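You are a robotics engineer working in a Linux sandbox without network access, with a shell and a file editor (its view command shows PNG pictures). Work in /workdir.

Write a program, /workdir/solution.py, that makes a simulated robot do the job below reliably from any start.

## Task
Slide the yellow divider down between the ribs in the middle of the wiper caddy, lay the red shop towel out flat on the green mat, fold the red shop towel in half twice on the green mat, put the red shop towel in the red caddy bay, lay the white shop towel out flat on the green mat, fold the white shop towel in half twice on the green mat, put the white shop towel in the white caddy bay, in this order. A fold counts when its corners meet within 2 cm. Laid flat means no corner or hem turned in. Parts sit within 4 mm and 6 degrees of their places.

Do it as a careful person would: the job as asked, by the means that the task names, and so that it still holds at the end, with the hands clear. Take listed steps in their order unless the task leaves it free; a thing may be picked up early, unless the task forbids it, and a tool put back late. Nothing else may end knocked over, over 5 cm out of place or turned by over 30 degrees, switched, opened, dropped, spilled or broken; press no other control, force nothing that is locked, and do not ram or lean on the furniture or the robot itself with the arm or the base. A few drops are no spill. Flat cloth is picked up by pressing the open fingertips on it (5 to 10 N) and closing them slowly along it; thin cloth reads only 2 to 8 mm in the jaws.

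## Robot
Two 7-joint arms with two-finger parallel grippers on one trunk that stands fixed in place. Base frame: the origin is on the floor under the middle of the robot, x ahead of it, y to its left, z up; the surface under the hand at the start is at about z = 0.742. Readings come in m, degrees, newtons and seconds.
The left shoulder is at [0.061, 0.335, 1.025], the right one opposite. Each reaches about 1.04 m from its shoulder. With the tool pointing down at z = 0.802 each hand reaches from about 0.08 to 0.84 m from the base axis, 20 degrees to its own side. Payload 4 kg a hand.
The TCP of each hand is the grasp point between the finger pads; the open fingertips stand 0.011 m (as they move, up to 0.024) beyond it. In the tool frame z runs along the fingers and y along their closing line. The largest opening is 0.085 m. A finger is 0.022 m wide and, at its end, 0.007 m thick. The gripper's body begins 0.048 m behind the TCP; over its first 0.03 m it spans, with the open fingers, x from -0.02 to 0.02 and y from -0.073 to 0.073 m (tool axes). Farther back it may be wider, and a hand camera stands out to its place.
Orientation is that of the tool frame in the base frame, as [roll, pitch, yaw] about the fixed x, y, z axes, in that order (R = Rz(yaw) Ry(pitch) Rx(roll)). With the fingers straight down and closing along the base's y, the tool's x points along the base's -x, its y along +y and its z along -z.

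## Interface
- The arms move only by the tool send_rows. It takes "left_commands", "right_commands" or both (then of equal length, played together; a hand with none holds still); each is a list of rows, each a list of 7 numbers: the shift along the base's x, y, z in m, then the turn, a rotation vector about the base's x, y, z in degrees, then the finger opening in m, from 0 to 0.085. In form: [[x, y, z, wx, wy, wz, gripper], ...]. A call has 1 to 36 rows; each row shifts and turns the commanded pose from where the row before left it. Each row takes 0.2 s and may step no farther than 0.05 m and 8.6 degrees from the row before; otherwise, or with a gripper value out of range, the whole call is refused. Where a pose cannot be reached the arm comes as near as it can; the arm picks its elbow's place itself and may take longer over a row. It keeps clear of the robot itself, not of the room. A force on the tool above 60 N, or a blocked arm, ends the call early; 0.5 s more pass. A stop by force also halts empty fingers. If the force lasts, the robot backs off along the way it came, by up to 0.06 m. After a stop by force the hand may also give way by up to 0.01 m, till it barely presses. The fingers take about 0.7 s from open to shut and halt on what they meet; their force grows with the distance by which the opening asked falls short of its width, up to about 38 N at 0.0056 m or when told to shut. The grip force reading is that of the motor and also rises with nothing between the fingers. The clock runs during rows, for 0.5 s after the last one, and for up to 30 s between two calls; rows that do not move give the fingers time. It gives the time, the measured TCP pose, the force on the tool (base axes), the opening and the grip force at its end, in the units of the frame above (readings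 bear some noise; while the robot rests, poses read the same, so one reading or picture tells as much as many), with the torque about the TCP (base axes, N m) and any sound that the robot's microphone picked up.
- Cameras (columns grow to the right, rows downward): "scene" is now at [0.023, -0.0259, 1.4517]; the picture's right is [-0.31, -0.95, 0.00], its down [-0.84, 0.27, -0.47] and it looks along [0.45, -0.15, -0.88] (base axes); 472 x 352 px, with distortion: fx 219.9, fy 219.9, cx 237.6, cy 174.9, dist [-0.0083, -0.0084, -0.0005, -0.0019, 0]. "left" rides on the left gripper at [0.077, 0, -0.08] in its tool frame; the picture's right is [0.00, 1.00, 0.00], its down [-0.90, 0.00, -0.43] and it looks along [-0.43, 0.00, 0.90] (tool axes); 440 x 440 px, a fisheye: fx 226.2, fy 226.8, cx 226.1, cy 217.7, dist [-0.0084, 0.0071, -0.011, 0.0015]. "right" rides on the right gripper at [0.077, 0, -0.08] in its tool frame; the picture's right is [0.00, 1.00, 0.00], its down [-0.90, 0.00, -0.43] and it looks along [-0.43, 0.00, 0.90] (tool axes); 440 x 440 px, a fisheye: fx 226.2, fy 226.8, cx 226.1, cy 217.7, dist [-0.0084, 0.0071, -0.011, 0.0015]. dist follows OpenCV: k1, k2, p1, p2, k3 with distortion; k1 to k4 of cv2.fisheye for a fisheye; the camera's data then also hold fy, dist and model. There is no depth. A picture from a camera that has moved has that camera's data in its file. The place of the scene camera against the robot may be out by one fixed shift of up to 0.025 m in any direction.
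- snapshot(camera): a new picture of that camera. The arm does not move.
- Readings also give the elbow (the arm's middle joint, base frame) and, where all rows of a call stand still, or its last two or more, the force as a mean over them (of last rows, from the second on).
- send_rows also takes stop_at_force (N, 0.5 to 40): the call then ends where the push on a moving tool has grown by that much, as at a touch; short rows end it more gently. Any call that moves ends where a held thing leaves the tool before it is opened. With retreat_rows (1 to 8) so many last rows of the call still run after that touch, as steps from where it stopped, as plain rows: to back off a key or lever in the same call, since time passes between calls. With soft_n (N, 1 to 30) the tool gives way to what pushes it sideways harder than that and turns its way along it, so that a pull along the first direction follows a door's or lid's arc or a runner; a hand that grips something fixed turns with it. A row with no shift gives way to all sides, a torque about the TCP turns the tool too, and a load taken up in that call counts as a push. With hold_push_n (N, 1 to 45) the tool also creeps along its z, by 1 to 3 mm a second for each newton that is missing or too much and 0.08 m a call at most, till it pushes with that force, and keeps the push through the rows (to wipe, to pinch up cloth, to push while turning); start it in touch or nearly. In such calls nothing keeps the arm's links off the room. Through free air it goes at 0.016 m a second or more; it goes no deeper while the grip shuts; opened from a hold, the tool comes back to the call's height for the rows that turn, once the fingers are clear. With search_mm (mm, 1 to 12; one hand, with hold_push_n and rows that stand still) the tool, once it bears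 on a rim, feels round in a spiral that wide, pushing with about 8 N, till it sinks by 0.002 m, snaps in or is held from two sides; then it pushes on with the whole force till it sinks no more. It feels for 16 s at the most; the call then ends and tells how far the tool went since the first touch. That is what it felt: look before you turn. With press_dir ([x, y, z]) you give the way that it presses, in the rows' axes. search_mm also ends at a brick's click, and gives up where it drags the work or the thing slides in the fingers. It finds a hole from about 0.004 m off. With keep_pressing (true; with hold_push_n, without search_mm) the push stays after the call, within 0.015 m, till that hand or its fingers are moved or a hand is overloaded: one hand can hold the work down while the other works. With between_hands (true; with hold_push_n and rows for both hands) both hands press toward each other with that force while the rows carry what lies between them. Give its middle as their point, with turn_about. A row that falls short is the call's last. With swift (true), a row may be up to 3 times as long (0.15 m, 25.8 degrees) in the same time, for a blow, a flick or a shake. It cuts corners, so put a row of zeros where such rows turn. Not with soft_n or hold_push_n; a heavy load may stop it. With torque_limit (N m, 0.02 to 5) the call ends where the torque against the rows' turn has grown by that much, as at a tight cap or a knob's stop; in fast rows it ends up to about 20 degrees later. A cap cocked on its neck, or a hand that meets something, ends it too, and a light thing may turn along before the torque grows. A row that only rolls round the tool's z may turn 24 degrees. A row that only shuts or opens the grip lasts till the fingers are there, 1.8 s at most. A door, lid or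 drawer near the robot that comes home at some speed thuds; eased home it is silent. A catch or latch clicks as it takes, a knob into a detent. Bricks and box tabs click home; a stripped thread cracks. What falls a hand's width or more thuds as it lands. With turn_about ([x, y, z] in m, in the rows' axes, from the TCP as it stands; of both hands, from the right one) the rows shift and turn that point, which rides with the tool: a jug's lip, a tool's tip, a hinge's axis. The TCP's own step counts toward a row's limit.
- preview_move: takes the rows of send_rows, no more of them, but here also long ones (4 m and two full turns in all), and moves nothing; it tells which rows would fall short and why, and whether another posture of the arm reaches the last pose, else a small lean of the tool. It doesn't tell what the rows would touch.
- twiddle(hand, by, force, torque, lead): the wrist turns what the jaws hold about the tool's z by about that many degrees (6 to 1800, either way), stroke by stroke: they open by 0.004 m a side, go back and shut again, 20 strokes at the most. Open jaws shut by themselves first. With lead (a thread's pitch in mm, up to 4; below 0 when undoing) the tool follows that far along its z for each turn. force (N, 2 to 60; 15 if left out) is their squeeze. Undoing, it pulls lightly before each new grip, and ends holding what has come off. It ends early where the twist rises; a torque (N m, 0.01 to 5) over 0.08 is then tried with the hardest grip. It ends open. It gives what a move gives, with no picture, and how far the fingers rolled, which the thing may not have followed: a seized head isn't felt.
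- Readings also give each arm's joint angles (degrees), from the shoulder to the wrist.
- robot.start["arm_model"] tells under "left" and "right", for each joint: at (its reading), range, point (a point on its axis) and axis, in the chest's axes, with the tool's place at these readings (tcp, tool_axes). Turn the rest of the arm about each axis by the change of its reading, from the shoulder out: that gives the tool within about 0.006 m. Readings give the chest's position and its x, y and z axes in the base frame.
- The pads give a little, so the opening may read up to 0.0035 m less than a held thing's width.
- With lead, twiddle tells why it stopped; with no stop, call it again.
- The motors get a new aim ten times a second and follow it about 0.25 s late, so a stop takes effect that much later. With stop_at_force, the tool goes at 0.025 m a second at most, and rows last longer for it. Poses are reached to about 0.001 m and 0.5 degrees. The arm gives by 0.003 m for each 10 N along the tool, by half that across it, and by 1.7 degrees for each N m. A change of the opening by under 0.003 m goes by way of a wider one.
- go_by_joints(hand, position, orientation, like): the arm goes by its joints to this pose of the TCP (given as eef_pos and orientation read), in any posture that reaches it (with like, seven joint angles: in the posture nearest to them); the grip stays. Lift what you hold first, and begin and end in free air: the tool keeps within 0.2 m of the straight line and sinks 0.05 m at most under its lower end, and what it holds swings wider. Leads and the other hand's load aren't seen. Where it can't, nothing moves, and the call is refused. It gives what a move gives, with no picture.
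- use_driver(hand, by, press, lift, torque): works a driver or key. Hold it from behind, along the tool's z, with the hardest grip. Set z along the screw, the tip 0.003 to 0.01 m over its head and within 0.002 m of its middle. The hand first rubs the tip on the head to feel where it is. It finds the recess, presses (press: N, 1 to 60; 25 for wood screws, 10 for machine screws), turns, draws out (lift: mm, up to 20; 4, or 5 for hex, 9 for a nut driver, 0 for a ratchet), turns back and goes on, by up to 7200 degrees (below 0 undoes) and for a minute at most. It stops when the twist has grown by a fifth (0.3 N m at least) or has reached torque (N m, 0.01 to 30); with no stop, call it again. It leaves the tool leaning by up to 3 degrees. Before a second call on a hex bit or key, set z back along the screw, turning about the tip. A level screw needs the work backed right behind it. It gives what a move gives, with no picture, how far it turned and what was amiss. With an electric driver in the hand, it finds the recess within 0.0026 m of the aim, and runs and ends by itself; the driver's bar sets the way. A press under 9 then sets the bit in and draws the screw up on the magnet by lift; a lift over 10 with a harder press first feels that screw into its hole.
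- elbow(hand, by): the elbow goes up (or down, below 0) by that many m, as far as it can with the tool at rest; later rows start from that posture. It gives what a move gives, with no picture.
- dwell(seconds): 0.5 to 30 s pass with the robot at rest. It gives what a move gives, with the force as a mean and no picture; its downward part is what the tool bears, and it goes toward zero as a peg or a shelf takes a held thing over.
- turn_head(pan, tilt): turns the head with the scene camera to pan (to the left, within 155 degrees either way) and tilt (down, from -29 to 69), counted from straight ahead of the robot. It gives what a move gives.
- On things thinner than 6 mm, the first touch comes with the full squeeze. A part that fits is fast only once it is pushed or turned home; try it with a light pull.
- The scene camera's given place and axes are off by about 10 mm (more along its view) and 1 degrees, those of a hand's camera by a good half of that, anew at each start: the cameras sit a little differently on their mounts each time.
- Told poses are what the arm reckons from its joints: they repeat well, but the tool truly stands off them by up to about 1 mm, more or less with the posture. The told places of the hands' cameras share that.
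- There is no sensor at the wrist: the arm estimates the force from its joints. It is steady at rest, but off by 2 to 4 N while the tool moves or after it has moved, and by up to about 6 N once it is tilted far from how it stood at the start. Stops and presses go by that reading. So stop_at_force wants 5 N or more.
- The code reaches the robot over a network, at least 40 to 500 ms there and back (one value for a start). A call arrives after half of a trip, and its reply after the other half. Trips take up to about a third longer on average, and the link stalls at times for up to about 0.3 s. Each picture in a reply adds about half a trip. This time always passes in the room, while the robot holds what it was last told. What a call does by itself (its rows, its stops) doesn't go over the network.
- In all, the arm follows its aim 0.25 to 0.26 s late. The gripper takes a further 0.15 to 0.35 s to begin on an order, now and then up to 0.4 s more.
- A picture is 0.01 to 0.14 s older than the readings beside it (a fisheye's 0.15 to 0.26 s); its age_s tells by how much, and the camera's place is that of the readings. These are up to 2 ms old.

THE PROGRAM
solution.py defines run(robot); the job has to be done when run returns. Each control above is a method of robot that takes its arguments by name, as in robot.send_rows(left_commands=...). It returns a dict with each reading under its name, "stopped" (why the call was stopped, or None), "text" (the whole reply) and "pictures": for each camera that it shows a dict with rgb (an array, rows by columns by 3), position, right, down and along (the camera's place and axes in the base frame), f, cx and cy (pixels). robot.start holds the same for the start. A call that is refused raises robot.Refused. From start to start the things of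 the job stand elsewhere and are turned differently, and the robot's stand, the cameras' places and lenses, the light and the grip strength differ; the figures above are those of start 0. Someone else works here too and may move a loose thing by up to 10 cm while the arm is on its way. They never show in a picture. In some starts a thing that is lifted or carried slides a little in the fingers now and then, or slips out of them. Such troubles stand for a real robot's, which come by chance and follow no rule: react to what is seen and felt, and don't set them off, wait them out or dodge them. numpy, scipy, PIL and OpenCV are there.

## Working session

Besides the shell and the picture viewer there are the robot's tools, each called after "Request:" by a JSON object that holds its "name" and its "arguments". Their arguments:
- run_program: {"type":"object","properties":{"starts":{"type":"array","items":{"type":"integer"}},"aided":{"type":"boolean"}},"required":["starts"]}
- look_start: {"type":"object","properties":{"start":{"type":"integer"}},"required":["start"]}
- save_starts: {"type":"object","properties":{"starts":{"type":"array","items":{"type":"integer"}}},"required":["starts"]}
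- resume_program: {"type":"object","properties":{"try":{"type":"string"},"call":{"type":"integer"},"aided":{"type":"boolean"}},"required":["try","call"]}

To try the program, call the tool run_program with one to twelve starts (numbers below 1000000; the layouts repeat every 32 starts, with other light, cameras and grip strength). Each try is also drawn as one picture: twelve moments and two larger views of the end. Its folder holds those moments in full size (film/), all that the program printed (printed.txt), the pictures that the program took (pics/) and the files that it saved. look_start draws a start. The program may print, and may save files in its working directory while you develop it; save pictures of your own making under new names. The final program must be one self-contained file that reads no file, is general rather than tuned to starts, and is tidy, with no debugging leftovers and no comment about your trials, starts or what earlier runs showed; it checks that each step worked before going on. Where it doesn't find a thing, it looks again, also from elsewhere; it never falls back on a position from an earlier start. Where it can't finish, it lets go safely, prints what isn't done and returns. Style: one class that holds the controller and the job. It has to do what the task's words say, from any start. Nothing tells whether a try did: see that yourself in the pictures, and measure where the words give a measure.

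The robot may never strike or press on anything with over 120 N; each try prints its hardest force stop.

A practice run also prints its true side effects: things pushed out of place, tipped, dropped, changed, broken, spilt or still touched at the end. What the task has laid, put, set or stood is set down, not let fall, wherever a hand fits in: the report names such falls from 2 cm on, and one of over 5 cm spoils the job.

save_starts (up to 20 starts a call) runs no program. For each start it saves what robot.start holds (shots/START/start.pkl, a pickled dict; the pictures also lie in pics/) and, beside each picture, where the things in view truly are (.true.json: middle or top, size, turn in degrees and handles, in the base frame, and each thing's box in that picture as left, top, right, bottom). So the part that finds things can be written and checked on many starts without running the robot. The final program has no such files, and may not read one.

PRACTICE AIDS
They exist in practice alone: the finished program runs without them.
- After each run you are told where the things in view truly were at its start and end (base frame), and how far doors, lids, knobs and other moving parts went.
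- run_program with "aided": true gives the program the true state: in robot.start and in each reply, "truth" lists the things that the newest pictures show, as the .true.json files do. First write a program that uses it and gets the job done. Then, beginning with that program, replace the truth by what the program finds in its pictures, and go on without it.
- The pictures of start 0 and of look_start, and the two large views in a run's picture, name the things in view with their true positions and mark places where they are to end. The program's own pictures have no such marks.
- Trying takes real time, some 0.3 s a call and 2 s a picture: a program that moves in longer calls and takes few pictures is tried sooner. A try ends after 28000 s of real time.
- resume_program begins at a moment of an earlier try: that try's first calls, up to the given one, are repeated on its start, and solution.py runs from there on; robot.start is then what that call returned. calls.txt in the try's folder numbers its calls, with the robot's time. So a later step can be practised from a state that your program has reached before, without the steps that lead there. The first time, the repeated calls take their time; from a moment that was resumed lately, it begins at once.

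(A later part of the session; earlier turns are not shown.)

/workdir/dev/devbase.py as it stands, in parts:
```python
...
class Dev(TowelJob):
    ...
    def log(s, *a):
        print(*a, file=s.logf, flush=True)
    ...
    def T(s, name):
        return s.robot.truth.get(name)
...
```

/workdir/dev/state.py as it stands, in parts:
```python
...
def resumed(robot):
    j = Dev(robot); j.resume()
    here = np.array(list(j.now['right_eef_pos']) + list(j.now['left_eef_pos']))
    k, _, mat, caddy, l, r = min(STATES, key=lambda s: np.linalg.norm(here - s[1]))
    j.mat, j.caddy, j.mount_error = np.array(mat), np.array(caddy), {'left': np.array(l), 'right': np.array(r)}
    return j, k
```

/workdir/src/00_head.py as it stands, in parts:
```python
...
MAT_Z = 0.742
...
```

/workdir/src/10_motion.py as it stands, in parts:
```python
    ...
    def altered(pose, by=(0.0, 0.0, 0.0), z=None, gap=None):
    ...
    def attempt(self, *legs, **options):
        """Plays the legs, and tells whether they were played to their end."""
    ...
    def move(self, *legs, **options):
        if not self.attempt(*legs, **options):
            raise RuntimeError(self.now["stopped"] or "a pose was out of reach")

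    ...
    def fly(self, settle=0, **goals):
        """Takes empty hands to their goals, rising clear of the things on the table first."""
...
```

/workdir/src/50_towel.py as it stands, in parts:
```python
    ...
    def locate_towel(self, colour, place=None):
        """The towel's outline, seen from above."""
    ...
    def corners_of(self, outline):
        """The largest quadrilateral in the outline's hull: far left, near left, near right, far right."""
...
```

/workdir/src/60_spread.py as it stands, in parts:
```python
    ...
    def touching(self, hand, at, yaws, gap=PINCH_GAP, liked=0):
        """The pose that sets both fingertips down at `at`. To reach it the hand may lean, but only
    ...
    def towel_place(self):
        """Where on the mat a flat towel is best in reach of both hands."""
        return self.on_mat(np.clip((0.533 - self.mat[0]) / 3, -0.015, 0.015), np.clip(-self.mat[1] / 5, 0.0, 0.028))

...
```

```bash
cd /workdir && cat src/50_towel.py src/60_spread.py src/70_fold.py
```

```text
    # ------------------------------------------------------------------ seeing the towels

    def towel_in(self, view, colour):
        """The outline of the towel that lies on the table or the mat, or None."""
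        cell = 0.002
        rgb, seen, places = self.top_view(view, self.on_mat(0.1, 0.15), 0.55, MAT_Z + 0.002, cell)
        bare = (self.mask_of(rgb, "table") | self.mask_of(rgb, "green")) & seen
        room = np.zeros(seen.shape, np.uint8)
        for patch in self.patches(cv2.erode(bare.astype(np.uint8), np.ones((3, 3))))[:1]:
            cv2.fillConvexPoly(room, cv2.convexHull(cv2.findNonZero(patch.astype(np.uint8))), 1)
        room = seen & (room > 0)
        if self.caddy is not None:
            away = self.unit(self.nearest_turn(self.caddy[2] + 90, self.bearing(self.caddy[:2] - self.mat[:2]), 180))
            room &= self.outside_box(places - 0.15 * away, self.caddy, CADDY_SIZE + 0.3) > 0.006
        cloth = (self.mask_of(rgb, colour) & room).astype(np.uint8)
        cloth = cv2.morphologyEx(cloth, cv2.MORPH_CLOSE, np.ones((3, 3)))
        cloth = cv2.morphologyEx(cloth, cv2.MORPH_OPEN, np.ones((2, 2)), anchor=(0, 0))
        for patch in self.patches(cloth, 0.008 / cell ** 2):
            rim = (cv2.dilate(patch.astype(np.uint8), np.ones((9, 9))) > 0) & ~patch
            if bare[rim].mean() > 0.5 and cloth[patch].mean() > 0.75 and patch.sum() * cell ** 2 < 0.11:
                return self.outline_of(view, patch, places)
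        return None

    def outline_of(self, view, patch, places):
        """The border of a patch of the top view, each point moved onto the edge in the picture."""
        contour = cv2.findContours(patch.astype(np.uint8), cv2.RETR_EXTERNAL, cv2.CHAIN_APPROX_NONE)[0][0]
        points = places[contour[:, 0, 1], contour[:, 0, 0]]
        along = np.roll(points, -3, axis=0) - np.roll(points, 3, axis=0)
        across = along[:, ::-1] * [1.0, -1.0] / (np.linalg.norm(along, axis=1, keepdims=True) + 1e-9)
        offsets = np.linspace(-0.007, 0.007, 29)
        probes = points[:, None] + offsets[:, None] * across[:, None]
        rgb, _ = self.sample(view, np.dstack([probes, np.full(probes.shape[:2], MAT_Z + 0.002)]))
        near, far = rgb[:, :3].mean(axis=1), rgb[:, -3:].mean(axis=1)
        share = np.einsum("ijk,ik->ij", rgb - near[:, None], far - near) / (np.sum((far - near) ** 2, axis=1) + 1e-6)[:, None]
        shifts = [np.interp(0.5, np.maximum.accumulate(row), offsets) for row in share]
        return gaussian_filter1d(points + np.clip(shifts, -0.004, 0.004)[:, None] * across, 0.7, axis=0, mode="wrap")

    def locate_towel(self, colour, place=None):
        """The towel's outline, seen from above."""
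        def finder(view):
            return self.towel_in(view, colour)

        if place is None:
            place = self.search(finder, colour + " towel", self.survey[::-1]).mean(axis=0)
        return self.look_down_on(place, 0.38, finder, colour + " towel")[1]

    @staticmethod
    def area_of(outline):
        return cv2.contourArea(np.float32(outline * 1000)) * 1e-6

    @staticmethod
    def depth_in(outline, point):
        """How far a point lies inside an outline."""
        return cv2.pointPolygonTest(np.float32(outline * 1000), (1000 * float(point[0]), 1000 * float(point[1])), True) / 1000

    def corners_of(self, outline):
        """The largest quadrilateral in the outline's hull: far left, near left, near right, far right."""
        hull = outline[cv2.convexHull(np.float32(outline * 1000), returnPoints=False)[:, 0]]
        spans = hull[None] - hull[:, None]
        areas = spans[:, :, None, 0] * spans[:, None, :, 1] - spans[:, :, None, 1] * spans[:, None, :, 0]
        first, third = np.unravel_index(np.argmax(np.ptp(areas, axis=2)), areas.shape[:2])
        corners = hull[[first, np.argmin(areas[first, third]), third, np.argmax(areas[first, third])]]
        return max((np.roll(corners, -k, axis=0) for k in range(4)),
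                   key=lambda c: (c[0] + c[1] - c[2] - c[3])[1] + (c[0] + c[3] - c[1] - c[2])[0])

    @staticmethod
    def sides_of(corners):
        return np.linalg.norm(corners - np.roll(corners, -1, axis=0), axis=1)

    def overhang(self, outline):
        """How far an outline stands out over the mat's edge."""
        return self.outside_box(outline, self.mat, MAT_SIZE).max()

    def tip_angles(self, outline):
        """The angle of the outline at each of its four corners; one that is turned in is blunt."""
        ahead, behind = np.roll(outline, 7, axis=0) - outline, np.roll(outline, -7, axis=0) - outline
        cosines = np.sum(ahead * behind, axis=1) / np.linalg.norm(ahead, axis=1) / np.linalg.norm(behind, axis=1)
        return np.degrees(np.arccos([cosines[np.linalg.norm(outline - corner, axis=1) < 0.008].max()
                                     for corner in self.corners_of(outline)]))

    def unevenness(self, outline):
        """How far the outline is from the whole square on the mat; up to 1 the towel lies flat."""
        return max((TOWEL_SIDE - self.sides_of(self.corners_of(outline)).min()) / 0.015,
                   (TOWEL_SIDE - np.sqrt(self.area_of(outline))) / 0.0095,
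                   (self.tip_angles(outline).max() - 90) / 28, 1.2 + self.overhang(outline) / 0.01)

    # ------------------------------------------------------------------ pinching cloth

    def bite(self, outline, corner, outward, inward, gap=PINCH_GAP, inset=0.006):
        """Where the jaws' middle goes at a corner, with the outer finger `inset` inside the hem. The
        jaws close along `outward`, and `inward` leads from the corner along that hem."""
        offsets = np.arange(0.05, -0.13, -0.002)
        for aside in np.arange(0.009, 0.06, 0.003):
            on = np.array([self.depth_in(outline, corner + aside * inward + k * outward) > 0 for k in offsets])
            hem = int(np.argmax(on))
            if on[hem:hem + int((gap + inset) / 0.002) + 3].all():
                return corner + (aside + 0.004) * inward + (offsets[hem] - inset - gap / 2) * outward
        return corner + 0.025 * (inward - outward)

    def touching(self, hand, at, yaws, gap=PINCH_GAP, liked=0):
        """The pose that sets both fingertips down at `at`. To reach it the hand may lean, but only
        about the jaws' closing line, since both fingers have to bear on the cloth."""
        poses = []
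        for lean, yaw in itertools.product(sorted(range(-24, 46, 3), key=lambda lean: abs(lean - liked)), yaws):
            pose = np.r_[at, MAT_Z + 0.003, yaw, lean * self.unit(yaw), gap]
            pose[:3] -= self.rotation(pose).apply([0.0, 0.0, FINGERTIP])
            edge = np.clip(lean / 10, -1, 1) * FINGER_WIDTH / 2 * np.cos(np.radians(lean))
            pose[:3] += np.r_[-0.6 * edge * self.unit(yaw), FINGER_WIDTH / 2 * abs(np.sin(np.radians(lean)))]
            poses.append(pose)
        return min(poses, key=lambda pose: max(self.overreach(hand, pose), 0.003))

    def still_there(self, hand, colour, outline):
        """Whether the hand's camera sees the towel where its outline was."""
        rgb, seen, places = self.top_view(self.shoot(hand), self.aim[hand], 0.09, MAT_Z + 0.006, 0.004)
        depth = np.apply_along_axis(lambda point: self.depth_in(outline, point), 2, places)
        bare = (self.mask_of(rgb, "table") | self.mask_of(rgb, "green"))[seen & (depth > 0.008)]
        cloth = self.mask_of(rgb, colour)[seen & (depth < -0.015) & (depth > -0.03)]
        return bare.sum() <= 0.1 * bare.size and cloth.sum() <= 0.35 * cloth.size

    def pinch(self, colour, outline, grasps, push=7.0):
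        """Presses the open fingertips of one or both hands on the cloth and draws them together."""
        goals = {hand: self.altered(grasps[hand], by=[0.0, 0.0, 0.06]) if hand in grasps else self.parking(hand)
                 for hand in HANDS}
        self.fly(settle=1, **goals)
        if not self.still_there(next(iter(grasps)), colour, outline):
            raise RuntimeError(f"the {colour} towel was not where it had been seen")
        self.move({**{hand: self.altered(pose, by=[0.0, 0.0, 0.012]) for hand, pose in grasps.items()}, "step": 0.02},
                  {**grasps, "step": 0.006})
        self.squeeze(grasps, push)
        if min(map(self.gap, grasps)) < 0.001:
            raise RuntimeError(f"a pinch on the {colour} towel caught nothing")

    def squeeze(self, grasps, push):
        """Shuts the jaws slowly while they press on the cloth, then takes a firm grip."""
        narrow = {hand: self.altered(pose, by=[0.0, 0.0, -0.002], gap=0.004) for hand, pose in grasps.items()}
        shut = {hand: self.altered(pose, gap=0.0) for hand, pose in narrow.items()}
        steps = int((max(pose[6] for pose in grasps.values()) - 0.004) / 0.0035)
        self.attempt({**grasps, "rows": 4}, {**narrow, "rows": steps, "ramp": True}, {**narrow, "rows": 3},
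                     {**shut, "rows": 2}, hold_push_n=push)
        for hand in grasps:
            self.aim[hand][6] = 0.0
        for _ in range(2):
            weak = [hand for hand in grasps if self.now[hand + "_grasp_force"] < 13]
            if weak:
                self.attempt({hand: self.altered(self.aim[hand], gap=self.gap(hand) + 0.0032) for hand in weak},
                             {**{hand: self.aim[hand] for hand in weak}, "rows": 3})
        for hand in grasps:
            self.aim[hand][6] = 0.0

    def carry(self, *legs, **options):
        """Moves with cloth in the jaws, and goes on after a stop as long as the cloth is still there."""
        hands = [hand for hand in HANDS if any(hand in leg for leg in legs)]
        if not self.attempt(*legs, **options) or min(map(self.gap, hands)) < 0.0008:
            raise RuntimeError(self.now["stopped"] or "the cloth could not be carried there")

    # ------------------------------------------------------------------ spreading

    def towel_place(self):
        """Where on the mat a flat towel is best in reach of both hands."""
        return self.on_mat(np.clip((0.533 - self.mat[0]) / 3, -0.015, 0.015), np.clip(-self.mat[1] / 5, 0.0, 0.028))

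    def drag(self, colour, outline):
        """Draws the towel onto the mat by its leading corner, which pulls the hems there straight."""
        hand = "left" if outline[:, 1].mean() > self.mat[1] - 0.03 else "right"
        lead, ahead = -SIDE[hand] * self.unit(self.mat[2] + 90), self.unit(self.mat[2])
        way = 1 if (outline.mean(axis=0) - self.mat[:2]) @ ahead < 0.08 else -1
        corner = max(self.corners_of(outline), key=lambda point: point @ (way * ahead + lead))
        outward = corner - outline.mean(axis=0)
        outward = self.unit(self.bearing(outward / np.linalg.norm(outward) + 0.7 * lead))
        across = self.unit(self.nearest_turn(self.bearing(outward) + 90, self.bearing(-way * ahead), 180))
        yaws = [self.nearest_turn(self.bearing(outward) + 90, turn * SIDE[hand], 180) for turn in (80, 160)]
        at = self.bite(outline, corner, outward, across, WIDE_GAP)
        self.pinch(colour, outline, {hand: self.touching(hand, at, yaws, WIDE_GAP)})
        self.carry({hand: self.altered(self.aim[hand], by=[0.0, 0.0, 0.05]), "step": 0.025})
        self.draw_across(hand, 0.09, way)

    def draw_across(self, hand, height, way=1):
        """Takes the corner that the hand holds across the mat to a far corner (way 1) or a near one
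        (way -1), down onto the mat, and lets it go."""
        lead, ahead = -SIDE[hand] * self.unit(self.mat[2] + 90), way * self.unit(self.mat[2])
        end = self.towel_place() + (0.09 - 0.015 * way) * ahead + 0.115 * lead
        entry = end - 0.235 * lead + np.clip((self.aim[hand][:2] - end) @ ahead, -0.2, 0.0) * ahead
        path = [[*entry, TOUCH_Z + height], [*(0.77 * end + 0.23 * entry), TOUCH_Z + 0.05], [*end, TOUCH_Z + 0.006]]
        self.attempt(*({hand: self.reach(hand, point, self.aim[hand][3], 0.0), "step": 0.035} for point in path))
        if self.aim[hand][2] > TOUCH_Z + 0.03:
            self.attempt({hand: self.reach(hand, path[-1], self.aim[hand][3], 0.0), "step": 0.035})
        self.attempt({hand: self.altered(self.aim[hand], gap=WIDE_GAP), "rows": 3})

    def pair_at(self, ahead, height, spacing, gap=0.0):
        """Both hands side by side, `ahead` of the middle of the towel's place and this high over it."""
        middle = self.towel_place() + ahead * self.unit(self.mat[2])
        return {hand: self.reach(hand, [*(middle + SIDE[hand] * spacing / 2 * self.unit(self.mat[2] + 90)),
                                        TOUCH_Z + height], self.mat[2] + 90 * SIDE[hand], gap) for hand in HANDS}

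    def spacing_of(self, poses):
        """The distance between the fingertips of both hands in these poses."""
        left, right = (poses[hand][:3] + self.rotation(poses[hand]).apply([0.0, 0.0, FINGERTIP]) for hand in HANDS)
        return np.linalg.norm((left - right)[:2])

    def hem_grasps(self, outline, ends, way):
        """The pinches at the left and right ends of a far hem (way 1) or a near one (way -1)."""
        along = self.bearing(ends[0] - ends[1])
        outward = way * self.unit(along - 90)
        return {hand: self.touching(hand, self.bite(outline, end, outward, -SIDE[hand] * self.unit(along)),
                                    [along - 90 + 90 * SIDE[hand]]) for hand, end in zip(HANDS, ends)}

    def choose_hem(self, outline, liked, shunned):
        """The way and the grasps of the hem that both hands can best take, or None."""
        corners, choices = self.corners_of(outline), []
        for k in range(4):
            ends = np.array(sorted((corners[k - 1], corners[k]), key=lambda point: -point[1]))
            along = self.bearing(ends[0] - ends[1])
            way = 1 if (ends[0] - corners.mean(axis=0)) @ self.unit(along - 90) > 0 else -1
            if abs(along - 90) > 55 or self.overhang(ends) > 0.05:
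                continue
            grasps = self.hem_grasps(outline, ends, way)
            if (self.spacing_of(grasps) > 0.19 + 0.001 * abs(along - 90)
                    and max(self.overreach(hand, grasps[hand]) for hand in HANDS) < 0.004
                    and not any(np.linalg.norm(ends.mean(axis=0) - place) < 0.03 for place in shunned)):
                cost = abs(along - 90) / 30 + (way != liked) + abs(self.spacing_of(grasps) - 0.27) / 0.06
                choices.append((cost, way, grasps, ends.mean(axis=0)))
        return min(choices, key=lambda choice: choice[0])[1:] if choices else None

    def hang_and_lay(self, colour, outline, way, grasps):
        """Lifts the towel by two corners till it hangs free, draws it taut and lays it down."""
        spacing = self.spacing_of(grasps) - 0.012
        self.pinch(colour, outline, grasps)
        self.carry({**{hand: self.altered(self.aim[hand], by=[0.0, 0.0, 0.03]) for hand in HANDS}, "step": 0.015},
                   self.pair_at(0.0, 0.2, spacing), self.pair_at(-0.18 * way, 0.31, spacing), {"rows": 2})
        self.attempt({**self.pair_at(-0.18 * way, 0.31, TOWEL_SIDE - 0.023), "step": 0.003}, stop_at_force=7)
        spacing = self.spacing_of(self.aim) - 0.005
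        self.carry({**self.pair_at(-0.18 * way, 0.285, spacing), "step": 0.02},
                   {**self.pair_at(0.05 * way, 0.055, spacing), "step": 0.03},
                   {**self.pair_at(0.098 * way, 0.03, spacing), "step": 0.02})
        self.let_go(way, spacing)

    def let_go(self, way, spacing):
        """Sets the pinched hem down, a little backward so that its edge turns outward, and strokes
        its pleat open with the parting fingers."""
        def pressing(ahead, gap):
            return {hand: self.touching(hand, pose[:2] + self.rotation(pose).apply([0.0, 0.0, FINGERTIP])[:2], [pose[3]], gap)
                    for hand, pose in self.pair_at(ahead * way, 0.0, spacing).items()}

        self.carry({**pressing(0.09, 0.0), "step": 0.008})
        self.attempt({**pressing(0.09, 0.0), "rows": 3}, {**pressing(0.12, PINCH_GAP), "rows": 9, "ramp": True},
                     {**pressing(0.128, PINCH_GAP), "rows": 3}, hold_push_n=4)
        self.move({**{hand: self.altered(self.aim[hand], by=[0.0, 0.0, 0.03], gap=PINCH_GAP) for hand in HANDS}, "step": 0.015})

    def give_up_cloth(self):
        """Lays down on the mat whatever cloth the hands hold, and opens them."""
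        holding = [hand for hand in HANDS if self.aim[hand][6] == 0.0 and self.gap(hand) > 0.0008]
        raised = [hand for hand in holding if self.aim[hand][2] > TOUCH_Z + 0.05]
        if len(raised) == 1:
            hand, other = raised[0], OTHER[raised[0]]
            self.attempt({other: self.altered(self.aim[other], z=max(self.aim[other][2], TRAVEL_Z), gap=OPEN)})
            self.attempt({other: self.parking(other)})
            self.draw_across(hand, self.aim[hand][2] - TOUCH_Z)
        elif raised:
            self.attempt({**self.pair_at(0.08, 0.01, self.spacing_of(self.aim)), "step": 0.03})
        self.attempt({**{hand: self.altered(self.aim[hand], gap=max(self.aim[hand][6], WIDE_GAP))
                         for hand in HANDS}, "rows": 3})

    def spread(self, colour, place=None):
        """Lays the towel out flat on the mat and gives its outline."""
        way, shunned = 1, []
        for turn in range(14):
            outline = self.locate_towel(colour, place)
            if self.unevenness(outline) < 1.0 + 0.1 * max(turn - 5, 0):
                return outline
            hem = self.choose_hem(outline, way, shunned)
            try:
                if hem is None:
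                    self.drag(colour, outline)
                else:
                    shunned.append(hem[2])
                    self.hang_and_lay(colour, outline, *hem[:2])
                place, way, shunned = self.towel_place(), 1 if hem is None else -hem[0], []
            except RuntimeError as trouble:
                print(f"Spreading the {colour} towel again: {trouble}")
                self.give_up_cloth()
                place = outline.mean(axis=0)
        raise RuntimeError(f"the {colour} towel could not be laid flat")

    # ------------------------------------------------------------------ folding

    def fold_once(self, colour, outline, way=1):
        """Lifts the flat towel by its middle line, so that the halves hang together, and lays it down."""
        corners = self.corners_of(outline)
        ends = (corners[0] + corners[1]) / 2, (corners[3] + corners[2]) / 2
        along = self.bearing(ends[0] - ends[1])
        grasps = {}
        for hand, end in zip(HANDS, ends):
            at = end + (self.depth_in(outline, end) - 0.014) * SIDE[hand] * self.unit(along)
            grasps[hand] = self.touching(hand, at, [along - 90 + 90 * SIDE[hand]])
        spacing = self.spacing_of(grasps)
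        self.pinch(colour, outline, grasps)
        self.carry({**{hand: self.altered(self.aim[hand], by=[0.0, 0.0, 0.08]) for hand in HANDS}, "step": 0.02},
                   {**self.pair_at(-0.09 * way, 0.155, spacing), "step": 0.02}, {"rows": 3})
        self.carry({**self.pair_at(-0.08 * way, 0.13, spacing), "step": 0.02},
                   {**self.pair_at(0.04 * way, 0.03, spacing), "step": 0.02},
                   {**self.pair_at(0.06 * way, 0.004, spacing), "step": 0.01})
        self.move({**self.pair_at(0.06 * way, 0.006, spacing, 0.02), "rows": 3, "ramp": True},
                  {**self.pair_at(0.1 * way, 0.008, spacing, 0.02), "step": 0.01},
                  {**self.pair_at(0.1 * way, 0.05, spacing, 0.02), "step": 0.02})

    def fold_over(self, colour, outline):
        """Takes the far corners of the flat towel and lays them on the near ones."""
        corners = self.corners_of(outline)
        grasps = self.hem_grasps(outline, corners[[0, 3]], 1)
        along = self.bearing(corners[1] - corners[2])
        far = self.bearing(corners[0] - corners[3])
        ends = {}
        for hand, first, second in zip(HANDS, corners[[0, 3]], corners[[1, 2]]):
            tip = grasps[hand][:2] + self.rotation(grasps[hand]).apply([0.0, 0.0, FINGERTIP])[:2] - first
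            ends[hand] = (first + tip, second + tip @ self.unit(far) * self.unit(along)
                          - (tip @ self.unit(far - 90) - PINCH_GAP / 2) * self.unit(along - 90))

        def poses(share, height, gap=0.0, beyond=0.0):
            return {hand: self.reach(hand, [*(start + share * (end - start) - beyond * self.unit(along - 90)), TOUCH_Z + height],
                                     far + share * (along - far) - 90 + 90 * SIDE[hand], gap) for hand, (start, end) in ends.items()}

        self.pinch(colour, outline, grasps)
        self.carry(*({**poses(share, height), "step": 0.02} for share, height in
                     ((0.07, 0.025), (0.25, 0.07), (0.5, 0.09), (0.75, 0.07), (0.93, 0.03), (1.0, 0.004))))
        self.move({**poses(1.0, 0.005, 0.024, 0.012), "rows": 3, "ramp": True},
                  {**poses(1.0, 0.005, 0.024, 0.06), "step": 0.01},
                  {**poses(1.0, 0.05, 0.024, 0.06), "step": 0.02})
```

```bash
cd /workdir && cat mk.sh lg.sh sm.sh dev/devbase.py dev/which.py dev/e9.py dev/e11.py dev/e12.py st.py dev/state.py tv.py ss.py dev/off.py
```

```text
#!/bin/bash
# mk.sh experiment-files...
cd /workdir; cat src/[0-8]*.py dev/devbase.py dev/which.py "$@" > solution.py; python3 -m py_compile solution.py; date
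#!/bin/bash
# lg.sh run n starts... : the last n log lines without traceback
r=$1; n=$2; shift; shift
for s in "$@"; do echo "== $s"; grep -v -e '^    [^ ]' -e '^      ' -e '^  File' -e Traceback -e '^$' -e 'fly<look' -e 'shoot' runs/${r}_start$s/log.txt | sed -e 's/the commanded pose.*//' -e 's/ j7=[-0-9]*//g' | tail -n $n | cut -c1-${W:-300}; done
#!/bin/bash
# sm.sh run starts : one line per look: openness, flat verdict, pinch gaps, stops
r=$1; shift
for s in "$@"; do echo "== $s"; python3 - runs/${r}_start$s/log.txt <<'P'
import re,sys
out=''
for l in open(sys.argv[1]):
    if 'TRUTH seen' in l: out+=' | '+re.search(r'open ([\d.]+)',l).group(1)
    elif 'unevenness' in l: out+=' u%.2f'%float(l.split('=')[-1])
    elif 'squeeze<' in l: out+=' ('+','.join(a+'/'+b.split('.')[0] for a,b in re.findall(r'gap=([\d.]+) g=([\d.]+)',l))+')'
    elif 'draw_across' in l and 'gap=4' in l: out+=' drag'
    elif 'PINCH' in l: out+=' '+l.strip()+'\n'
    elif 'fold1' in l: out+='\n'+l.strip()+'\n'
    if '!!' in l and 'changed by as much' not in l: out+=' !'+l.split(']')[0]+']'
print(out)
P
done


import time, traceback, pickle
np.set_printoptions(precision=4, suppress=True, linewidth=220)


class Spy:
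    """Counts and logs the robot's calls."""
    def __init__(s, robot, log):
        s._r = robot; s._log = log; s.n = 0; s.start = robot.start; s.Refused = robot.Refused; s.truth = {}; s.t = 0
        s.see(robot.start)
    def see(s, r):
        for t in r.get('truth', []) or []:
            s.truth[t['name']] = t
    def __getattr__(s, name):
        f = getattr(s._r, name)
        def call(**kw):
            r = f(**kw); s.n += 1; s.see(r); s.t = r.get('t', s.t)
            if name != 'snapshot' and 't' in r:
                import inspect
                who = [x.function for x in inspect.stack(0)[1:7] if x.function not in ('attempt', 'move', 'call')][:2]
                out = f"[{s.n}] t={r['t']} {'<'.join(who)}"
                for h in HANDS:
                    if h + '_commands' in kw or kw.get('hand') == h:
                        out += f" | {h[0]}{len(kw.get(h + '_commands', []))} {r[h+'_eef_pos']} F={r[h+'_wrist_force']} gap={r[h+'_finger_gap']*1000:.1f} g={r[h+'_grasp_force']} j7={r[h+'_joint angles'][6]:.0f}"
                extra = [l for l in r['text'].split('\n') if not l.startswith(('t:', 'left_', 'right_', 'chest', 'head', 'left joints allow', 'right joints allow', 'stops so far'))]
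                s._log(out, *(['!!'] + extra if extra else []))
            return r
        return call


class Dev(TowelJob):
    def __init__(s, robot):
        s.logf = open('log.txt', 'w')
        spy = Spy(robot, s.log)
        if 'left_eef_pos' not in robot.start:
            spy.start = spy.dwell(seconds=0.5)
        super().__init__(spy)
        s.shots = 0
    def log(s, *a):
        print(*a, file=s.logf, flush=True)
    def resume(s):
        for h in HANDS:
            g = 0.0 if s.now[h + '_grasp_force'] > 6 else min(OPEN, s.gap(h))
            s.aim[h] = s.measured(h, SIDE[h] * (145 - s.now[h + '_joint angles'][6]), g)
    def shoot(s, camera):
        v = super().shoot(camera)
        s.keep(v)
        return v
    def keep(s, v):
        import inspect
        who = inspect.stack(0)[2].function
        d = {k: x for k, x in v.items() if k not in ('image', 'free')}
        d.update(truth=dict(s.robot.truth), mount=dict(s.mount_error), mat=s.mat, caddy=s.caddy, gaps={h: s.gap(h) for h in HANDS}, aim={h: s.aim[h].copy() for h in HANDS}, now={k: x for k, x in s.now.items() if k not in ('pictures', 'truth', 'text')}, who=who)
        pickle.dump(d, open(f'v{s.robot.n:04d}_{v["camera"]}_{who}.pkl', 'wb'))
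        s.log(f'[{s.robot.n}] shoot', v['camera'], who)
    def locate_towel(s, colour, place=None):
        o = super().locate_towel(colour, place); s.tw(colour, 'seen'); return o
    def T(s, name):
        return s.robot.truth.get(name)
    def tw(s, name, tag=''):
        t = s.T(name + ' shop towel')
        if t:
            s.log('   TRUTH', tag, name, t['own_corners'], 'open', t['lies_open'], 'top', t['top_z'])
            return np.array(t['own_corners'])


def trace(*names):
    for name in names:
        def make(name):
            base = getattr(TowelJob, name)
            def wrapped(s, *a, **k):
                r = base(s, *a, **k)
                def short(x):
                    if isinstance(x, Rotation): return str(np.round(x.as_euler('xyz', degrees=True), 2))
                    if isinstance(x, (tuple, list)): return '(' + ', '.join(short(y) for y in x) + ')'
                    if isinstance(x, dict): return '{..}'
                    if isinstance(x, np.ndarray) and x.size > 24: return f'<{x.shape}>'
                    if isinstance(x, float): return f'{x:.4f}'
                    return str(x).replace('\n', '')
                s.log(f'   >> {name}{short(a)} = {short(r)}')
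                return r
            return wrapped
        setattr(Dev, name, make(name))
STARTS = {0: [0.4483, 0.1056, 1.0644], 1: [0.4152, 0.1977, 1.0816], 2: [0.4117, 0.2041, 1.0783], 3: [0.4648, 0.2818, 1.075], 4: [0.4865, 0.2421, 1.0557], 5: [0.5036, 0.203, 0.9941], 6: [0.4649, 0.2811, 1.0601], 7: [0.4351, 0.15, 1.0672], 8: [0.5326, 0.1048, 1.007], 9: [0.505, 0.2755, 1.0309], 10: [0.507, 0.1956, 1.0284], 11: [0.4424, 0.1254, 1.0382], 12: [0.4249, 0.1749, 1.0634], 13: [0.4826, 0.2495, 1.0455], 14: [0.5162, 0.3409, 0.9929], 15: [0.5327, 0.1052, 1.0098], 16: [0.4899, 0.2349, 1.0527], 17: [0.422, 0.1827, 1.0804], 18: [0.5272, 0.1305, 0.9813], 19: [0.4273, 0.169, 1.0799], 20: [0.4764, 0.2627, 1.0024], 21: [0.5089, 0.1896, 0.9987], 22: [0.4901, 0.2345, 1.0525], 23: [0.3744, 0.0352, 1.012], 24: [0.5093, 0.1885, 1.0417], 25: [0.5026, 0.2041, 1.0075], 26: [0.4301, 0.1629, 1.0677], 27: [0.4487, 0.1005, 1.0349], 28: [0.5146, 0.1744, 1.0076], 29: [0.4425, 0.1242, 1.0508], 30: [0.4855, 0.2443, 1.05], 31: [0.469, 0.2756, 1.0458]}
def which(robot):
    p = np.array(robot.start['left_eef_pos'])
    return min(STARTS, key=lambda k: np.linalg.norm(p - STARTS[k]))


trace('unevenness')
def test_pinch(j, colour, hand, at, yaw, gap, push, lean):
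    pose = np.r_[at, MAT_Z + 0.003, yaw, lean * j.unit(yaw), gap]
    pose[:3] -= j.rotation(pose).apply([0.0, 0.0, FINGERTIP])
    pose[:3] += np.r_[0, 0, FINGER_WIDTH / 2 * abs(np.sin(np.radians(lean)))]
    before = np.array(j.T(colour + ' shop towel')['own_corners'])
    j.fly(**{hand: j.altered(pose, by=[0, 0, 0.03])})
    j.move({hand: j.altered(pose, by=[0, 0, 0.012]), 'step': 0.02}, {hand: pose, 'step': 0.006})
    j.squeeze({hand: pose}, push)
    low = j.aim[hand].copy(); g = j.gap(hand)
    j.attempt({hand: j.altered(pose, by=[0, 0, 0.035], gap=0.0), 'step': 0.012}, {'rows': 2})
    v = j.robot.snapshot(camera=hand)['pictures'][hand]; j.robot.snapshot(camera='scene')
    cv2.imwrite(f's{j.robot.n:04d}_{gap}_{push}_{lean}.png', v['rgb'][:, :, ::-1])
    after = np.array(j.T(colour + ' shop towel')['own_corners'])
    j.log('   PINCH', gap, push, lean, 'gap %.1f' % (1000 * g), 'moved', (1000 * np.linalg.norm(after - before, axis=1)).round())
    j.attempt({hand: j.altered(pose, gap=0.0), 'step': 0.012})
    j.attempt({hand: j.altered(pose, gap=0.0), 'rows': 3}, {hand: j.altered(pose, gap=0.085), 'rows': 14, 'ramp': True}, hold_push_n=push)
    j.move({hand: j.altered(pose, by=[0, 0, 0.03]), 'step': 0.015})
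VAR = [(0.045, 7, 0), (0.045, 15, 0), (0.045, 28, 0), (0.045, 12, 25), (0.045, 3.5, 0), (0.075, 12, 0)]
def run(robot):
    j = Dev(robot)
    k = which(robot)
    colour = ('red', 'white')[k % 2]
    try:
        j.find_mat()
        for h in HANDS: j.unwind(h)
        for h in HANDS:
            j.calibrate(h); j.log('cal', h, j.mount_error[h], j.mat)
        j.locate_caddy()
        o = j.spread(colour); j.tw(colour, 'flat')
        (j.fold_once if k % 4 < 2 else j.fold_over)(colour, o)
        o = j.locate_towel(colour, j.towel_place()); j.tw(colour, 'fold1')
        for n in range(4):
            gap, push, lean = VAR[(k // 2 + n * (1 + k % 2 * 4)) % 6]
            test_pinch(j, colour, 'right', j.corners_of(o).mean(axis=0) + [-0.025, (0, 0.05, -0.05, 0)[n]], 0, gap, push, lean)
            o = j.locate_towel(colour, j.towel_place())
        j.log('DONE')
    except Exception:
        j.log(traceback.format_exc())


def snap(j, cam, tag):
    v = j.robot.snapshot(camera=cam)['pictures'][cam]
    im = v['rgb']
    if cam == 'scene':
        u, w = j.project(j.view_of(cam, v), np.r_[j.aim['right'][:2], 0.79]).astype(int)
        im = cv2.resize(im[max(w - 55, 0):w + 55, max(u - 55, 0):u + 55], (440, 440), interpolation=cv2.INTER_CUBIC)
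    cv2.imwrite(f's{j.robot.n:04d}_{tag}.png', im[:, :, ::-1])
def two_hand(j, colour, o, gap, push):
    c = j.corners_of(o)
    ends = {'left': (c[1] + c[2]) / 2, 'right': (c[0] + c[3]) / 2}
    along = j.bearing(ends['right'] - ends['left'])
    yaws = {'left': along, 'right': along - 180}
    at = {h: ends[h] + (0.014 - j.depth_in(o, ends[h])) * j.unit(yaws[h]) for h in HANDS}
    grasps = {h: j.touching(h, at[h], [yaws[h]], gap, -9) for h in HANDS}
    j.log(grasps)
    j.pinch(colour, o, grasps, push)
    snap(j, 'left', 'pinched'); snap(j, 'right', 'pinched'); j.tw(colour, 'pinched')
    def P(left, z, g=0.0):
        return {h: j.altered(grasps[h], by=[0, left, z], gap=g) for h in HANDS}
    j.carry({**P(0, 0.07), 'step': 0.02}, {**P(0.09, 0.15), 'step': 0.02}, {'rows': 3})
    snap(j, 'left', 'hang'); snap(j, 'scene', 'hang'); j.tw(colour, 'hang')
    j.carry({**P(0.08, 0.12), 'step': 0.02}, {**P(-0.03, 0.03), 'step': 0.02}, {**P(-0.05, 0.006), 'step': 0.01})
    snap(j, 'left', 'down'); j.tw(colour, 'down')
    j.move({**P(-0.05, 0.008, 0.022), 'rows': 3, 'ramp': True}, {**P(-0.11, 0.01, 0.022), 'step': 0.01}, {**P(-0.11, 0.06, 0.022), 'step': 0.02})
def one_hand(j, colour, o, gap, push):
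    c = j.corners_of(o)
    grasp = j.touching('right', c.mean(axis=0), [j.bearing(c[0] + c[1] - c[2] - c[3]) - 90], gap)
    j.pinch(colour, o, {'right': grasp}, push)
    snap(j, 'right', 'pinched'); j.tw(colour, 'pinched')
    def P(left, z, g=0.0):
        return {'right': j.altered(grasp, by=[0, left, z], gap=g)}
    j.carry({**P(0, 0.07), 'step': 0.02}, {**P(0.09, 0.16), 'step': 0.02}, {'left': j.reach('left', [grasp[0], grasp[1] + 0.36, 0.9], 270, OPEN, lean=(0, 25))})
    snap(j, 'right', 'hang'); snap(j, 'left', 'hang'); snap(j, 'scene', 'hang'); j.tw(colour, 'hang')
    j.carry({**P(0.08, 0.12), 'step': 0.02}, {**P(-0.03, 0.03), 'step': 0.02}, {**P(-0.05, 0.006), 'step': 0.01})
    snap(j, 'right', 'down'); j.tw(colour, 'down')
    j.move({**P(-0.05, 0.008, 0.022), 'rows': 3, 'ramp': True}, {**P(-0.11, 0.01, 0.022), 'step': 0.01}, {**P(-0.11, 0.06, 0.022), 'step': 0.02})
def run(robot):
    alt = 'left_eef_pos' in robot.start
    j, k = resumed(robot)
    colour = ('red', 'white')[k % 2]
    try:
        o = j.locate_towel(colour, j.towel_place())
        (two_hand if alt else one_hand)(j, colour, o, 0.07, 15)
        o = j.locate_towel(colour, j.towel_place()); snap(j, 'right', 'end')
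    except Exception:
        j.log(traceback.format_exc())


def snap(j, cam, tag):
    v = j.robot.snapshot(camera=cam)['pictures'][cam]
    im = v['rgb']
    if cam == 'scene':
        u, w = j.project(j.view_of(cam, v), np.r_[j.aim['right'][:2], 0.79]).astype(int)
        im = cv2.resize(im[max(w - 55, 0):w + 55, max(u - 55, 0):u + 55], (440, 440), interpolation=cv2.INTER_CUBIC)
    cv2.imwrite(f's{j.robot.n:04d}_{tag}.png', im[:, :, ::-1])
def two_hand(j, colour, o, gap, push):
    c = j.corners_of(o)
    ends = {'left': (c[1] + c[2]) / 2, 'right': (c[0] + c[3]) / 2}
    along = j.bearing(ends['right'] - ends['left'])
    yaws = {'left': along, 'right': along - 180}
    at = {h: ends[h] + (0.014 - j.depth_in(o, ends[h])) * j.unit(yaws[h]) for h in HANDS}
    grasps = {h: j.touching(h, at[h], [yaws[h]], gap, -9) for h in HANDS}
    j.log(grasps)
    j.pinch(colour, o, grasps, push)
    snap(j, 'left', 'pinched'); snap(j, 'right', 'pinched'); j.tw(colour, 'pinched')
    def P(left, z, g=0.0):
        return {h: j.altered(grasps[h], by=[0, left, z], gap=g) for h in HANDS}
    j.carry({**P(0, 0.07), 'step': 0.02}, {**P(0.09, 0.15), 'step': 0.02}, {'rows': 3})
    snap(j, 'left', 'hang'); snap(j, 'scene', 'hang'); j.tw(colour, 'hang')
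    j.carry({**P(0.08, 0.12), 'step': 0.02}, {**P(-0.03, 0.03), 'step': 0.02}, {**P(-0.05, 0.006), 'step': 0.01})
    snap(j, 'left', 'down'); j.tw(colour, 'down')
    j.move({**P(-0.05, 0.008, 0.022), 'rows': 3, 'ramp': True}, {**P(-0.11, 0.01, 0.022), 'step': 0.01}, {**P(-0.11, 0.06, 0.022), 'step': 0.02})
def one_hand(j, colour, o, gap, push):
    c = j.corners_of(o)
    grasp = j.touching('right', c.mean(axis=0), [j.bearing(c[0] + c[1] - c[2] - c[3]) - 90], gap)
    j.pinch(colour, o, {'right': grasp}, push)
    snap(j, 'right', 'pinched'); j.tw(colour, 'pinched')
    def P(left, z, g=0.0):
        return {'right': j.altered(grasp, by=[0, left, z], gap=g)}
    j.carry({**P(0, 0.07), 'step': 0.02}, {**P(0.09, 0.16), 'step': 0.02}, {'left': j.reach('left', [grasp[0], grasp[1] + 0.36, 0.9], 270, OPEN, lean=(0, 25))})
    snap(j, 'right', 'hang'); snap(j, 'left', 'hang'); snap(j, 'scene', 'hang'); j.tw(colour, 'hang')
    j.carry({**P(0.08, 0.12), 'step': 0.02}, {**P(-0.03, 0.03), 'step': 0.02}, {**P(-0.05, 0.006), 'step': 0.01})
    snap(j, 'right', 'down'); j.tw(colour, 'down')
    j.move({**P(-0.05, 0.008, 0.022), 'rows': 3, 'ramp': True}, {**P(-0.11, 0.01, 0.022), 'step': 0.01}, {**P(-0.11, 0.06, 0.022), 'step': 0.02})
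def scan(j):
    import re
    for h in HANDS: j.unwind(h)
    for centre in ((0.57, -0.03), (0.56, -0.16), (0.48, -0.16)):
        for along in (90, 60, 45, 120, 135, 150, 180):
            out = []
            for lean in (0, 9, 15, 21, 30):
                rows = {}
                for h in HANDS:
                    at = np.array(centre) + SIDE[h] * 0.059 * j.unit(along)
                    yaw = along + 180 if h == 'left' else along - 360
                    if along > 115: yaw = along - 180 if h == 'left' else along - 360
                    if along < 65: yaw = along + 180 if h == 'left' else along
                    pose = np.r_[at, MAT_Z + 0.003, yaw, -lean * j.unit(yaw), 0.07]
                    pose[:3] -= j.rotation(pose).apply([0, 0, FINGERTIP])
                    out_ = j.altered(pose, by=np.r_[SIDE[h] * 0.1 * j.unit(along), 0.1])
                    rows[h + '_commands'] = j.rows_of(list(np.linspace(j.aim[h], out_, 6)) + [pose])
                t = j.robot._r.preview_move(**rows)['text']
                if lean == 0 and along == 90: j.log(t)
                m = re.findall(r'row (\d+): ([a-z 0-9]+)[^;]*; short by ([\d.]+) m and ([\d.]+)', t)
                out.append(str(lean) + ':' + ('ok' if not m else ','.join(f'{a}{b[-9:]}{c}' for a, b, c, d in m[-1:])))
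            j.log('SCAN', centre, along, *out)
def run(robot):
    j, k = resumed(robot)
    colour = ('red', 'white')[k % 2]
    try:
        scan(j)
        o = j.locate_towel(colour, j.towel_place())
        one_hand(j, colour, o, 0.07, 15)
        o = j.locate_towel(colour, j.towel_place()); snap(j, 'right', 'end')
    except Exception:
        j.log(traceback.format_exc())
# st.py run start call : writes dev/state.py with what the program knew at that call
import sys,glob,pickle,numpy as np
out='\n\nSTATES = []\n'
for a in sys.argv[1:]:
    run,s,call=a.split(':')
    fs=[f for f in sorted(glob.glob(f'/workdir/runs/{run}_start{s}/v*.pkl')) if int(f.split('/v')[-1][:4])<=int(call)+1]
    d=pickle.load(open(fs[-1],'rb'))
    L=lambda x: None if x is None else np.round(x,5).tolist()
    out+=f"STATES.append(({s}, {d['now']['right_eef_pos']+d['now']['left_eef_pos']}, {L(d['mat'])}, {L(d['caddy'])}, {L(d['mount']['left'])}, {L(d['mount']['right'])}))\n"
out+='''def resumed(robot):
    j = Dev(robot); j.resume()
    here = np.array(list(j.now['right_eef_pos']) + list(j.now['left_eef_pos']))
    k, _, mat, caddy, l, r = min(STATES, key=lambda s: np.linalg.norm(here - s[1]))
    j.mat, j.caddy, j.mount_error = np.array(mat), np.array(caddy), {'left': np.array(l), 'right': np.array(r)}
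    return j, k
'''
open('/workdir/dev/state.py','w').write(out)


STATES = []
STATES.append((23, [0.4989, -0.2282, 1.041, 0.4521, 0.5494, 1.0107], [0.48284, -0.19073, -0.06237], [0.51993, -0.52552, 0.003], [-0.00922, -0.00692, -0.00866, 0.00464, -0.00641, -0.01072], [0.00128, 0.00397, 0.00229, 0.00677, 0.00336, -0.00251]))
STATES.append((4, [0.5673, -0.0982, 1.0424, 0.4497, 0.5507, 1.0122], [0.58247, -0.03951, 0.07117], [0.62041, -0.3742, 0.11021], [0.00483, 0.00146, -0.0045, 0.00326, 0.00209, -0.0146], [0.00048, -0.00453, -0.00298, 0.01244, 0.00214, -0.00648]))
STATES.append((9, [0.5308, -0.0985, 1.0423, 0.4502, 0.5492, 1.013], [0.53094, -0.04042, 0.0923], [0.56899, -0.37505, 0.09177], [0.00036, -0.00421, 0.00713, 0.00123, -0.00564, 0.00085], [0.00582, 0.00129, 0.00052, -0.0057, 0.00631, 0.008]))
def resumed(robot):
    j = Dev(robot); j.resume()
    here = np.array(list(j.now['right_eef_pos']) + list(j.now['left_eef_pos']))
    k, _, mat, caddy, l, r = min(STATES, key=lambda s: np.linalg.norm(here - s[1]))
    j.mat, j.caddy, j.mount_error = np.array(mat), np.array(caddy), {'left': np.array(l), 'right': np.array(r)}
    return j, k
# tv.py run pattern cols size starts... : top views of the mat from the saved looks
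import sys; sys.path.insert(0,'/workdir/dev')
from off import *
run,pat,cols,size=sys.argv[1],sys.argv[2],int(sys.argv[3]),int(sys.argv[4])
ims=[];lab=[]
for s in sys.argv[5:]:
    s,_,sl=s.partition(':'); sl=slice(*[int(x) if x else None for x in sl.split(':')]) if sl else slice(None)
    fs=[f for f in sorted(glob.glob(f'/workdir/runs/{run}_start{s}/v*{pat}*.pkl')) if int(f.split('/v')[-1][:4])>22]
    for f in fs[sl]:
        j,v=loadv(f); rgb,seen,pl=j.top_view(v,j.mat,0.21,MAT_Z+0.002,0.42/size)
        ims.append((rgb*v['table']/130*1.15)[::-1,::-1]); lab.append(s+' '+f.split('/v')[-1][:4])
sheet(ims,cols,labels=lab)
# ss.py run start cols size [crop x0 y0 x1 y1]: sheet of the saved s*.png
import sys; sys.path.insert(0,'/workdir/dev')
from off import *
fs=sorted(glob.glob(f'/workdir/runs/{sys.argv[1]}_start{sys.argv[2]}/s[0-9]*.png'))
c=[int(x) for x in sys.argv[5:9]] or [0,0,999,999]
if len(sys.argv)>9: fs=fs[slice(*[int(x) if x else None for x in sys.argv[9].split(':')])]
sheet([cv2.imread(f)[c[1]:c[3],c[0]:c[2],::-1] for f in fs],int(sys.argv[3]),int(sys.argv[4]),labels=[f.split('/s')[-1][:-4] for f in fs])
"""Offline access to the job class."""
import glob, pickle, sys, numpy as np, cv2
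np.set_printoptions(precision=4, suppress=True, linewidth=200)
ns={}
exec(compile(''.join(open(f).read() for f in sorted(glob.glob('/workdir/src/[0-8]*.py'))),'src','exec'),ns)
globals().update({k:v for k,v in ns.items() if not k.startswith('__')})
class R: pass
def job(start=0):
    r=R(); r.start=pickle.load(open(f'/workdir/shots/{start}/start.pkl','rb')); return TowelJob(r)
def loadv(path):
    d=pickle.load(open(path,'rb')); j=job(); j.mount_error=dict(d['mount']); j.mat=d['mat']; j.caddy=d['caddy']; j.now=d['now']; j.aim=d['aim']
    return j,j.view_of(d['camera'],d)
def sheet(ims,cols,size=None,out='/workdir/pics/m.png',labels=None):
    ims=[np.clip(i,0,255).astype(np.uint8) for i in ims]
    if size: ims=[cv2.resize(i,(size,int(size*i.shape[0]/i.shape[1])),interpolation=cv2.INTER_AREA if i.shape[1]>size else cv2.INTER_CUBIC) for i in ims]
    h=max(i.shape[0] for i in ims); w=max(i.shape[1] for i in ims)
    W=np.zeros((h*((len(ims)+cols-1)//cols),w*cols,3),np.uint8)
    for k,i in enumerate(ims):
        i=np.ascontiguousarray(i)
        if labels: cv2.putText(i,str(labels[k]),(2,12),0,0.42,(255,255,0),1,cv2.LINE_AA)
        W[h*(k//cols):h*(k//cols)+i.shape[0],w*(k%cols):w*(k%cols)+i.shape[1]]=i
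    cv2.imwrite(out,W[:,:,::-1])
```

```bash
cd /workdir && cat > dev/e13.py <<'E'


def truth(j, colour):
    j.robot.snapshot(camera='scene')
    return np.array(j.T(colour + ' shop towel')['own_corners'])
def test_pinch(j, colour, hand, at, yaw, gap, push, lean, step):
    pose = j.touching(hand, at, [yaw], gap, lean)
    j.fly(**{hand: j.altered(pose, by=[0, 0, 0.03])})
    before = truth(j, colour)
    j.move({hand: j.altered(pose, by=[0, 0, 0.012]), 'step': 0.02}, {hand: pose, 'step': 0.006})
    narrow = j.altered(pose, by=[0, 0, -0.002], gap=0.004)
    j.attempt({hand: pose, 'rows': 5}, {hand: narrow, 'rows': max(int((gap - 0.004) / step), 1), 'ramp': True}, {hand: narrow, 'rows': 3},
              {hand: j.altered(narrow, gap=0.0), 'rows': 2}, hold_push_n=push)
    j.aim[hand][6] = 0.0
    g = j.gap(hand)
    after = truth(j, colour)
    d = (1000 * (after - before)[:, 1]).round()
    j.log('   PINCH', gap, push, lean, step, 'gap %.1f' % (1000 * g), 'dy', d, 'z', (1000 * (before[:, 2] - MAT_Z)).round(1))
    j.attempt({hand: j.altered(j.aim[hand], gap=0.0), 'rows': 2}, {hand: j.altered(j.aim[hand], gap=0.085), 'rows': 14, 'ramp': True}, {'rows': 2}, hold_push_n=min(push, 10))
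    j.move({hand: j.altered(pose, by=[0, 0, 0.03], gap=0.085), 'step': 0.015})
VAR = [(0.05, 40, 0, 0.0035), (0.05, 28, 0, 0.0035), (0.05, 28, 0, 0.012), (0.05, 15, 0, 0.0035), (0.05, 15, 0, 0.012), (0.05, 8, 0, 0.0035),
       (0.05, 15, 24, 0.0035), (0.05, 30, 24, 0.0035), (0.07, 30, 0, 0.0035), (0.07, 8, 0, 0.0035), (0.07, 15, 24, 0.0035), (0.05, 40, 0, 0.0035)]
def run(robot):
    j, k = resumed(robot)
    colour = ('red', 'white')[k % 2]
    try:
        o = j.locate_towel(colour, j.towel_place())
        c = j.corners_of(o)
        for gap, push, lean, step in VAR:
            test_pinch(j, colour, 'right', (c[1] + c[2]) / 2 + [0.025, 0], 0, gap, push, lean, step)
        o = j.locate_towel(colour, j.towel_place())
    except Exception:
        j.log(traceback.format_exc())
E
./mk.sh dev/state.py dev/e13.py
```

```text
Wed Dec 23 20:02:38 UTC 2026
```

Request:
{"name": "resume_program", "arguments": {"try": "015_start4", "call": 78, "aided": true}}

```text
start 4: the program ran to its end; ended at 244 s after 9 calls; force stops 0; side effects: none; picture: runs/021_start4/film.png
truly, at the start (base frame, m): yellow divider middle [0.815, 0.009, 0.774], turned -98.0 degrees; red shop towel middle [0.533, 0.296, 0.754], its own corners [[0.451, 0.35, 0.746], [0.485, 0.269, 0.767], [0.636, 0.248, 0.741], [0.58, 0.389, 0.741]], 27% lying open; green mat top [0.583, -0.04, 0.742], turned -90.0 degrees; red caddy bay top [0.72, -0.375, 0.744], turned -90.0 degrees; white shop towel middle [0.774, 0.31, 0.751], its own corners [[0.729, 0.191, 0.741], [0.869, 0.242, 0.741], [0.842, 0.403, 0.741], [0.716, 0.372, 0.759]], 33% lying open; white caddy bay top [0.52, -0.375, 0.744], turned -90.0 degrees; wiper caddy middle [0.62, -0.375, 0.762], turned -90.0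 degrees
truly, at the end (base frame, m): yellow divider middle [0.815, 0.009, 0.774], turned -98.0 degrees; red shop towel middle [0.574, -0.031, 0.745], its own corners [[0.482, 0.105, 0.743], [0.519, -0.176, 0.745], [0.511, -0.173, 0.743], [0.492, 0.11, 0.743]], 51% lying open; green mat top [0.583, -0.04, 0.742], turned -90.0 degrees; red caddy bay top [0.72, -0.375, 0.744], turned -90.0 degrees; white shop towel middle [0.774, 0.31, 0.751], its own corners [[0.729, 0.191, 0.741], [0.869, 0.242, 0.741], [0.842, 0.403, 0.741], [0.716, 0.372, 0.759]], 33% lying open; white caddy bay top [0.52, -0.375, 0.744], turned -90.0 degrees; divider rest middle [0.815, 0.009, 0.751], turned -98.0 degrees; wiper caddy middle [0.62, -0.375, 0.762], turned -90.0 degrees
```

```bash
cd /workdir && cut -c1-260 runs/021_start4/log.txt | tail -30
```

```text
[1] t=205.1 fly<look | l3 [0.4504, 0.5498, 1.012] F=[-1.0, 1.4, 0.2] gap=85.2 g=0.0 j7=113 | r3 [0.5675, -0.0971, 1.0418] F=[-0.7, 0.8, 0.6] gap=84.8 g=0.1 j7=58
[2] shoot right look
   TRUTH seen red [[0.488, 0.111, 0.744], [0.526, -0.186, 0.746], [0.518, -0.187, 0.743], [0.495, 0.112, 0.743]] open 0.52 top 0.759
[3] t=208.8 fly<test_pinch | r14 [0.5277, -0.0365, 0.798] F=[-0.2, 0.0, -0.2] gap=50.1 g=0.0 j7=123
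[5] t=210.4 test_pinch<run | r4 [0.5273, -0.0365, 0.7681] F=[-0.5, 0.1, 1.3] gap=50.1 g=0.0 j7=122
[6] t=220.8 test_pinch<run | r23 [0.5345, -0.0328, 0.7679] F=[-2.7, -2.1, 40.3] gap=8.1 g=17.3 j7=122
   PINCH 0.05 40 0 0.0035 gap 8.1 dy [-25.  26.  25. -16.] z [2. 4. 1. 1.]
[8] t=242.3 test_pinch<run | r18 [0.5285, -0.0359, 0.7533] F=[-3.0, -0.5, 11.8] gap=87.2 g=5.4 j7=121
[9] t=243.5 test_pinch<run | r4 [0.5282, -0.0363, 0.7663] F=[-0.4, -0.3, -0.1] gap=84.8 g=0.1 j7=122 !! stopped in row 3 (right hand): the held thing left the tool; the commanded pose is now the measured one
Traceback (most recent call last):
  File "solution.py", line 1200, in run
    test_pinch(j, colour, 'right', (c[1] + c[2]) / 2 + [0.025, 0], 0, gap, push, lean, step)
    ~~~~~~~~~~^^^^^^^^^^^^^^^^^^^^^^^^^^^^^^^^^^^^^^^^^^^^^^^^^^^^^^^^^^^^^^^^^^^^^^^^^^^^^^
  File "solution.py", line 1190, in test_pinch
    j.move({hand: j.altered(pose, by=[0, 0, 0.03], gap=0.085), 'step': 0.015})
    ~~~~~~^^^^^^^^^^^^^^^^^^^^^^^^^^^^^^^^^^^^^^^^^^^^^^^^^^^^^^^^^^^^^^^^^^^^
  File "solution.py", line 205, in move
    raise RuntimeError(self.now["stopped"] or "a pose was out of reach")
RuntimeError: stopped in row 3 (right hand): the held thing left the tool; the commanded pose is now the measured one
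```

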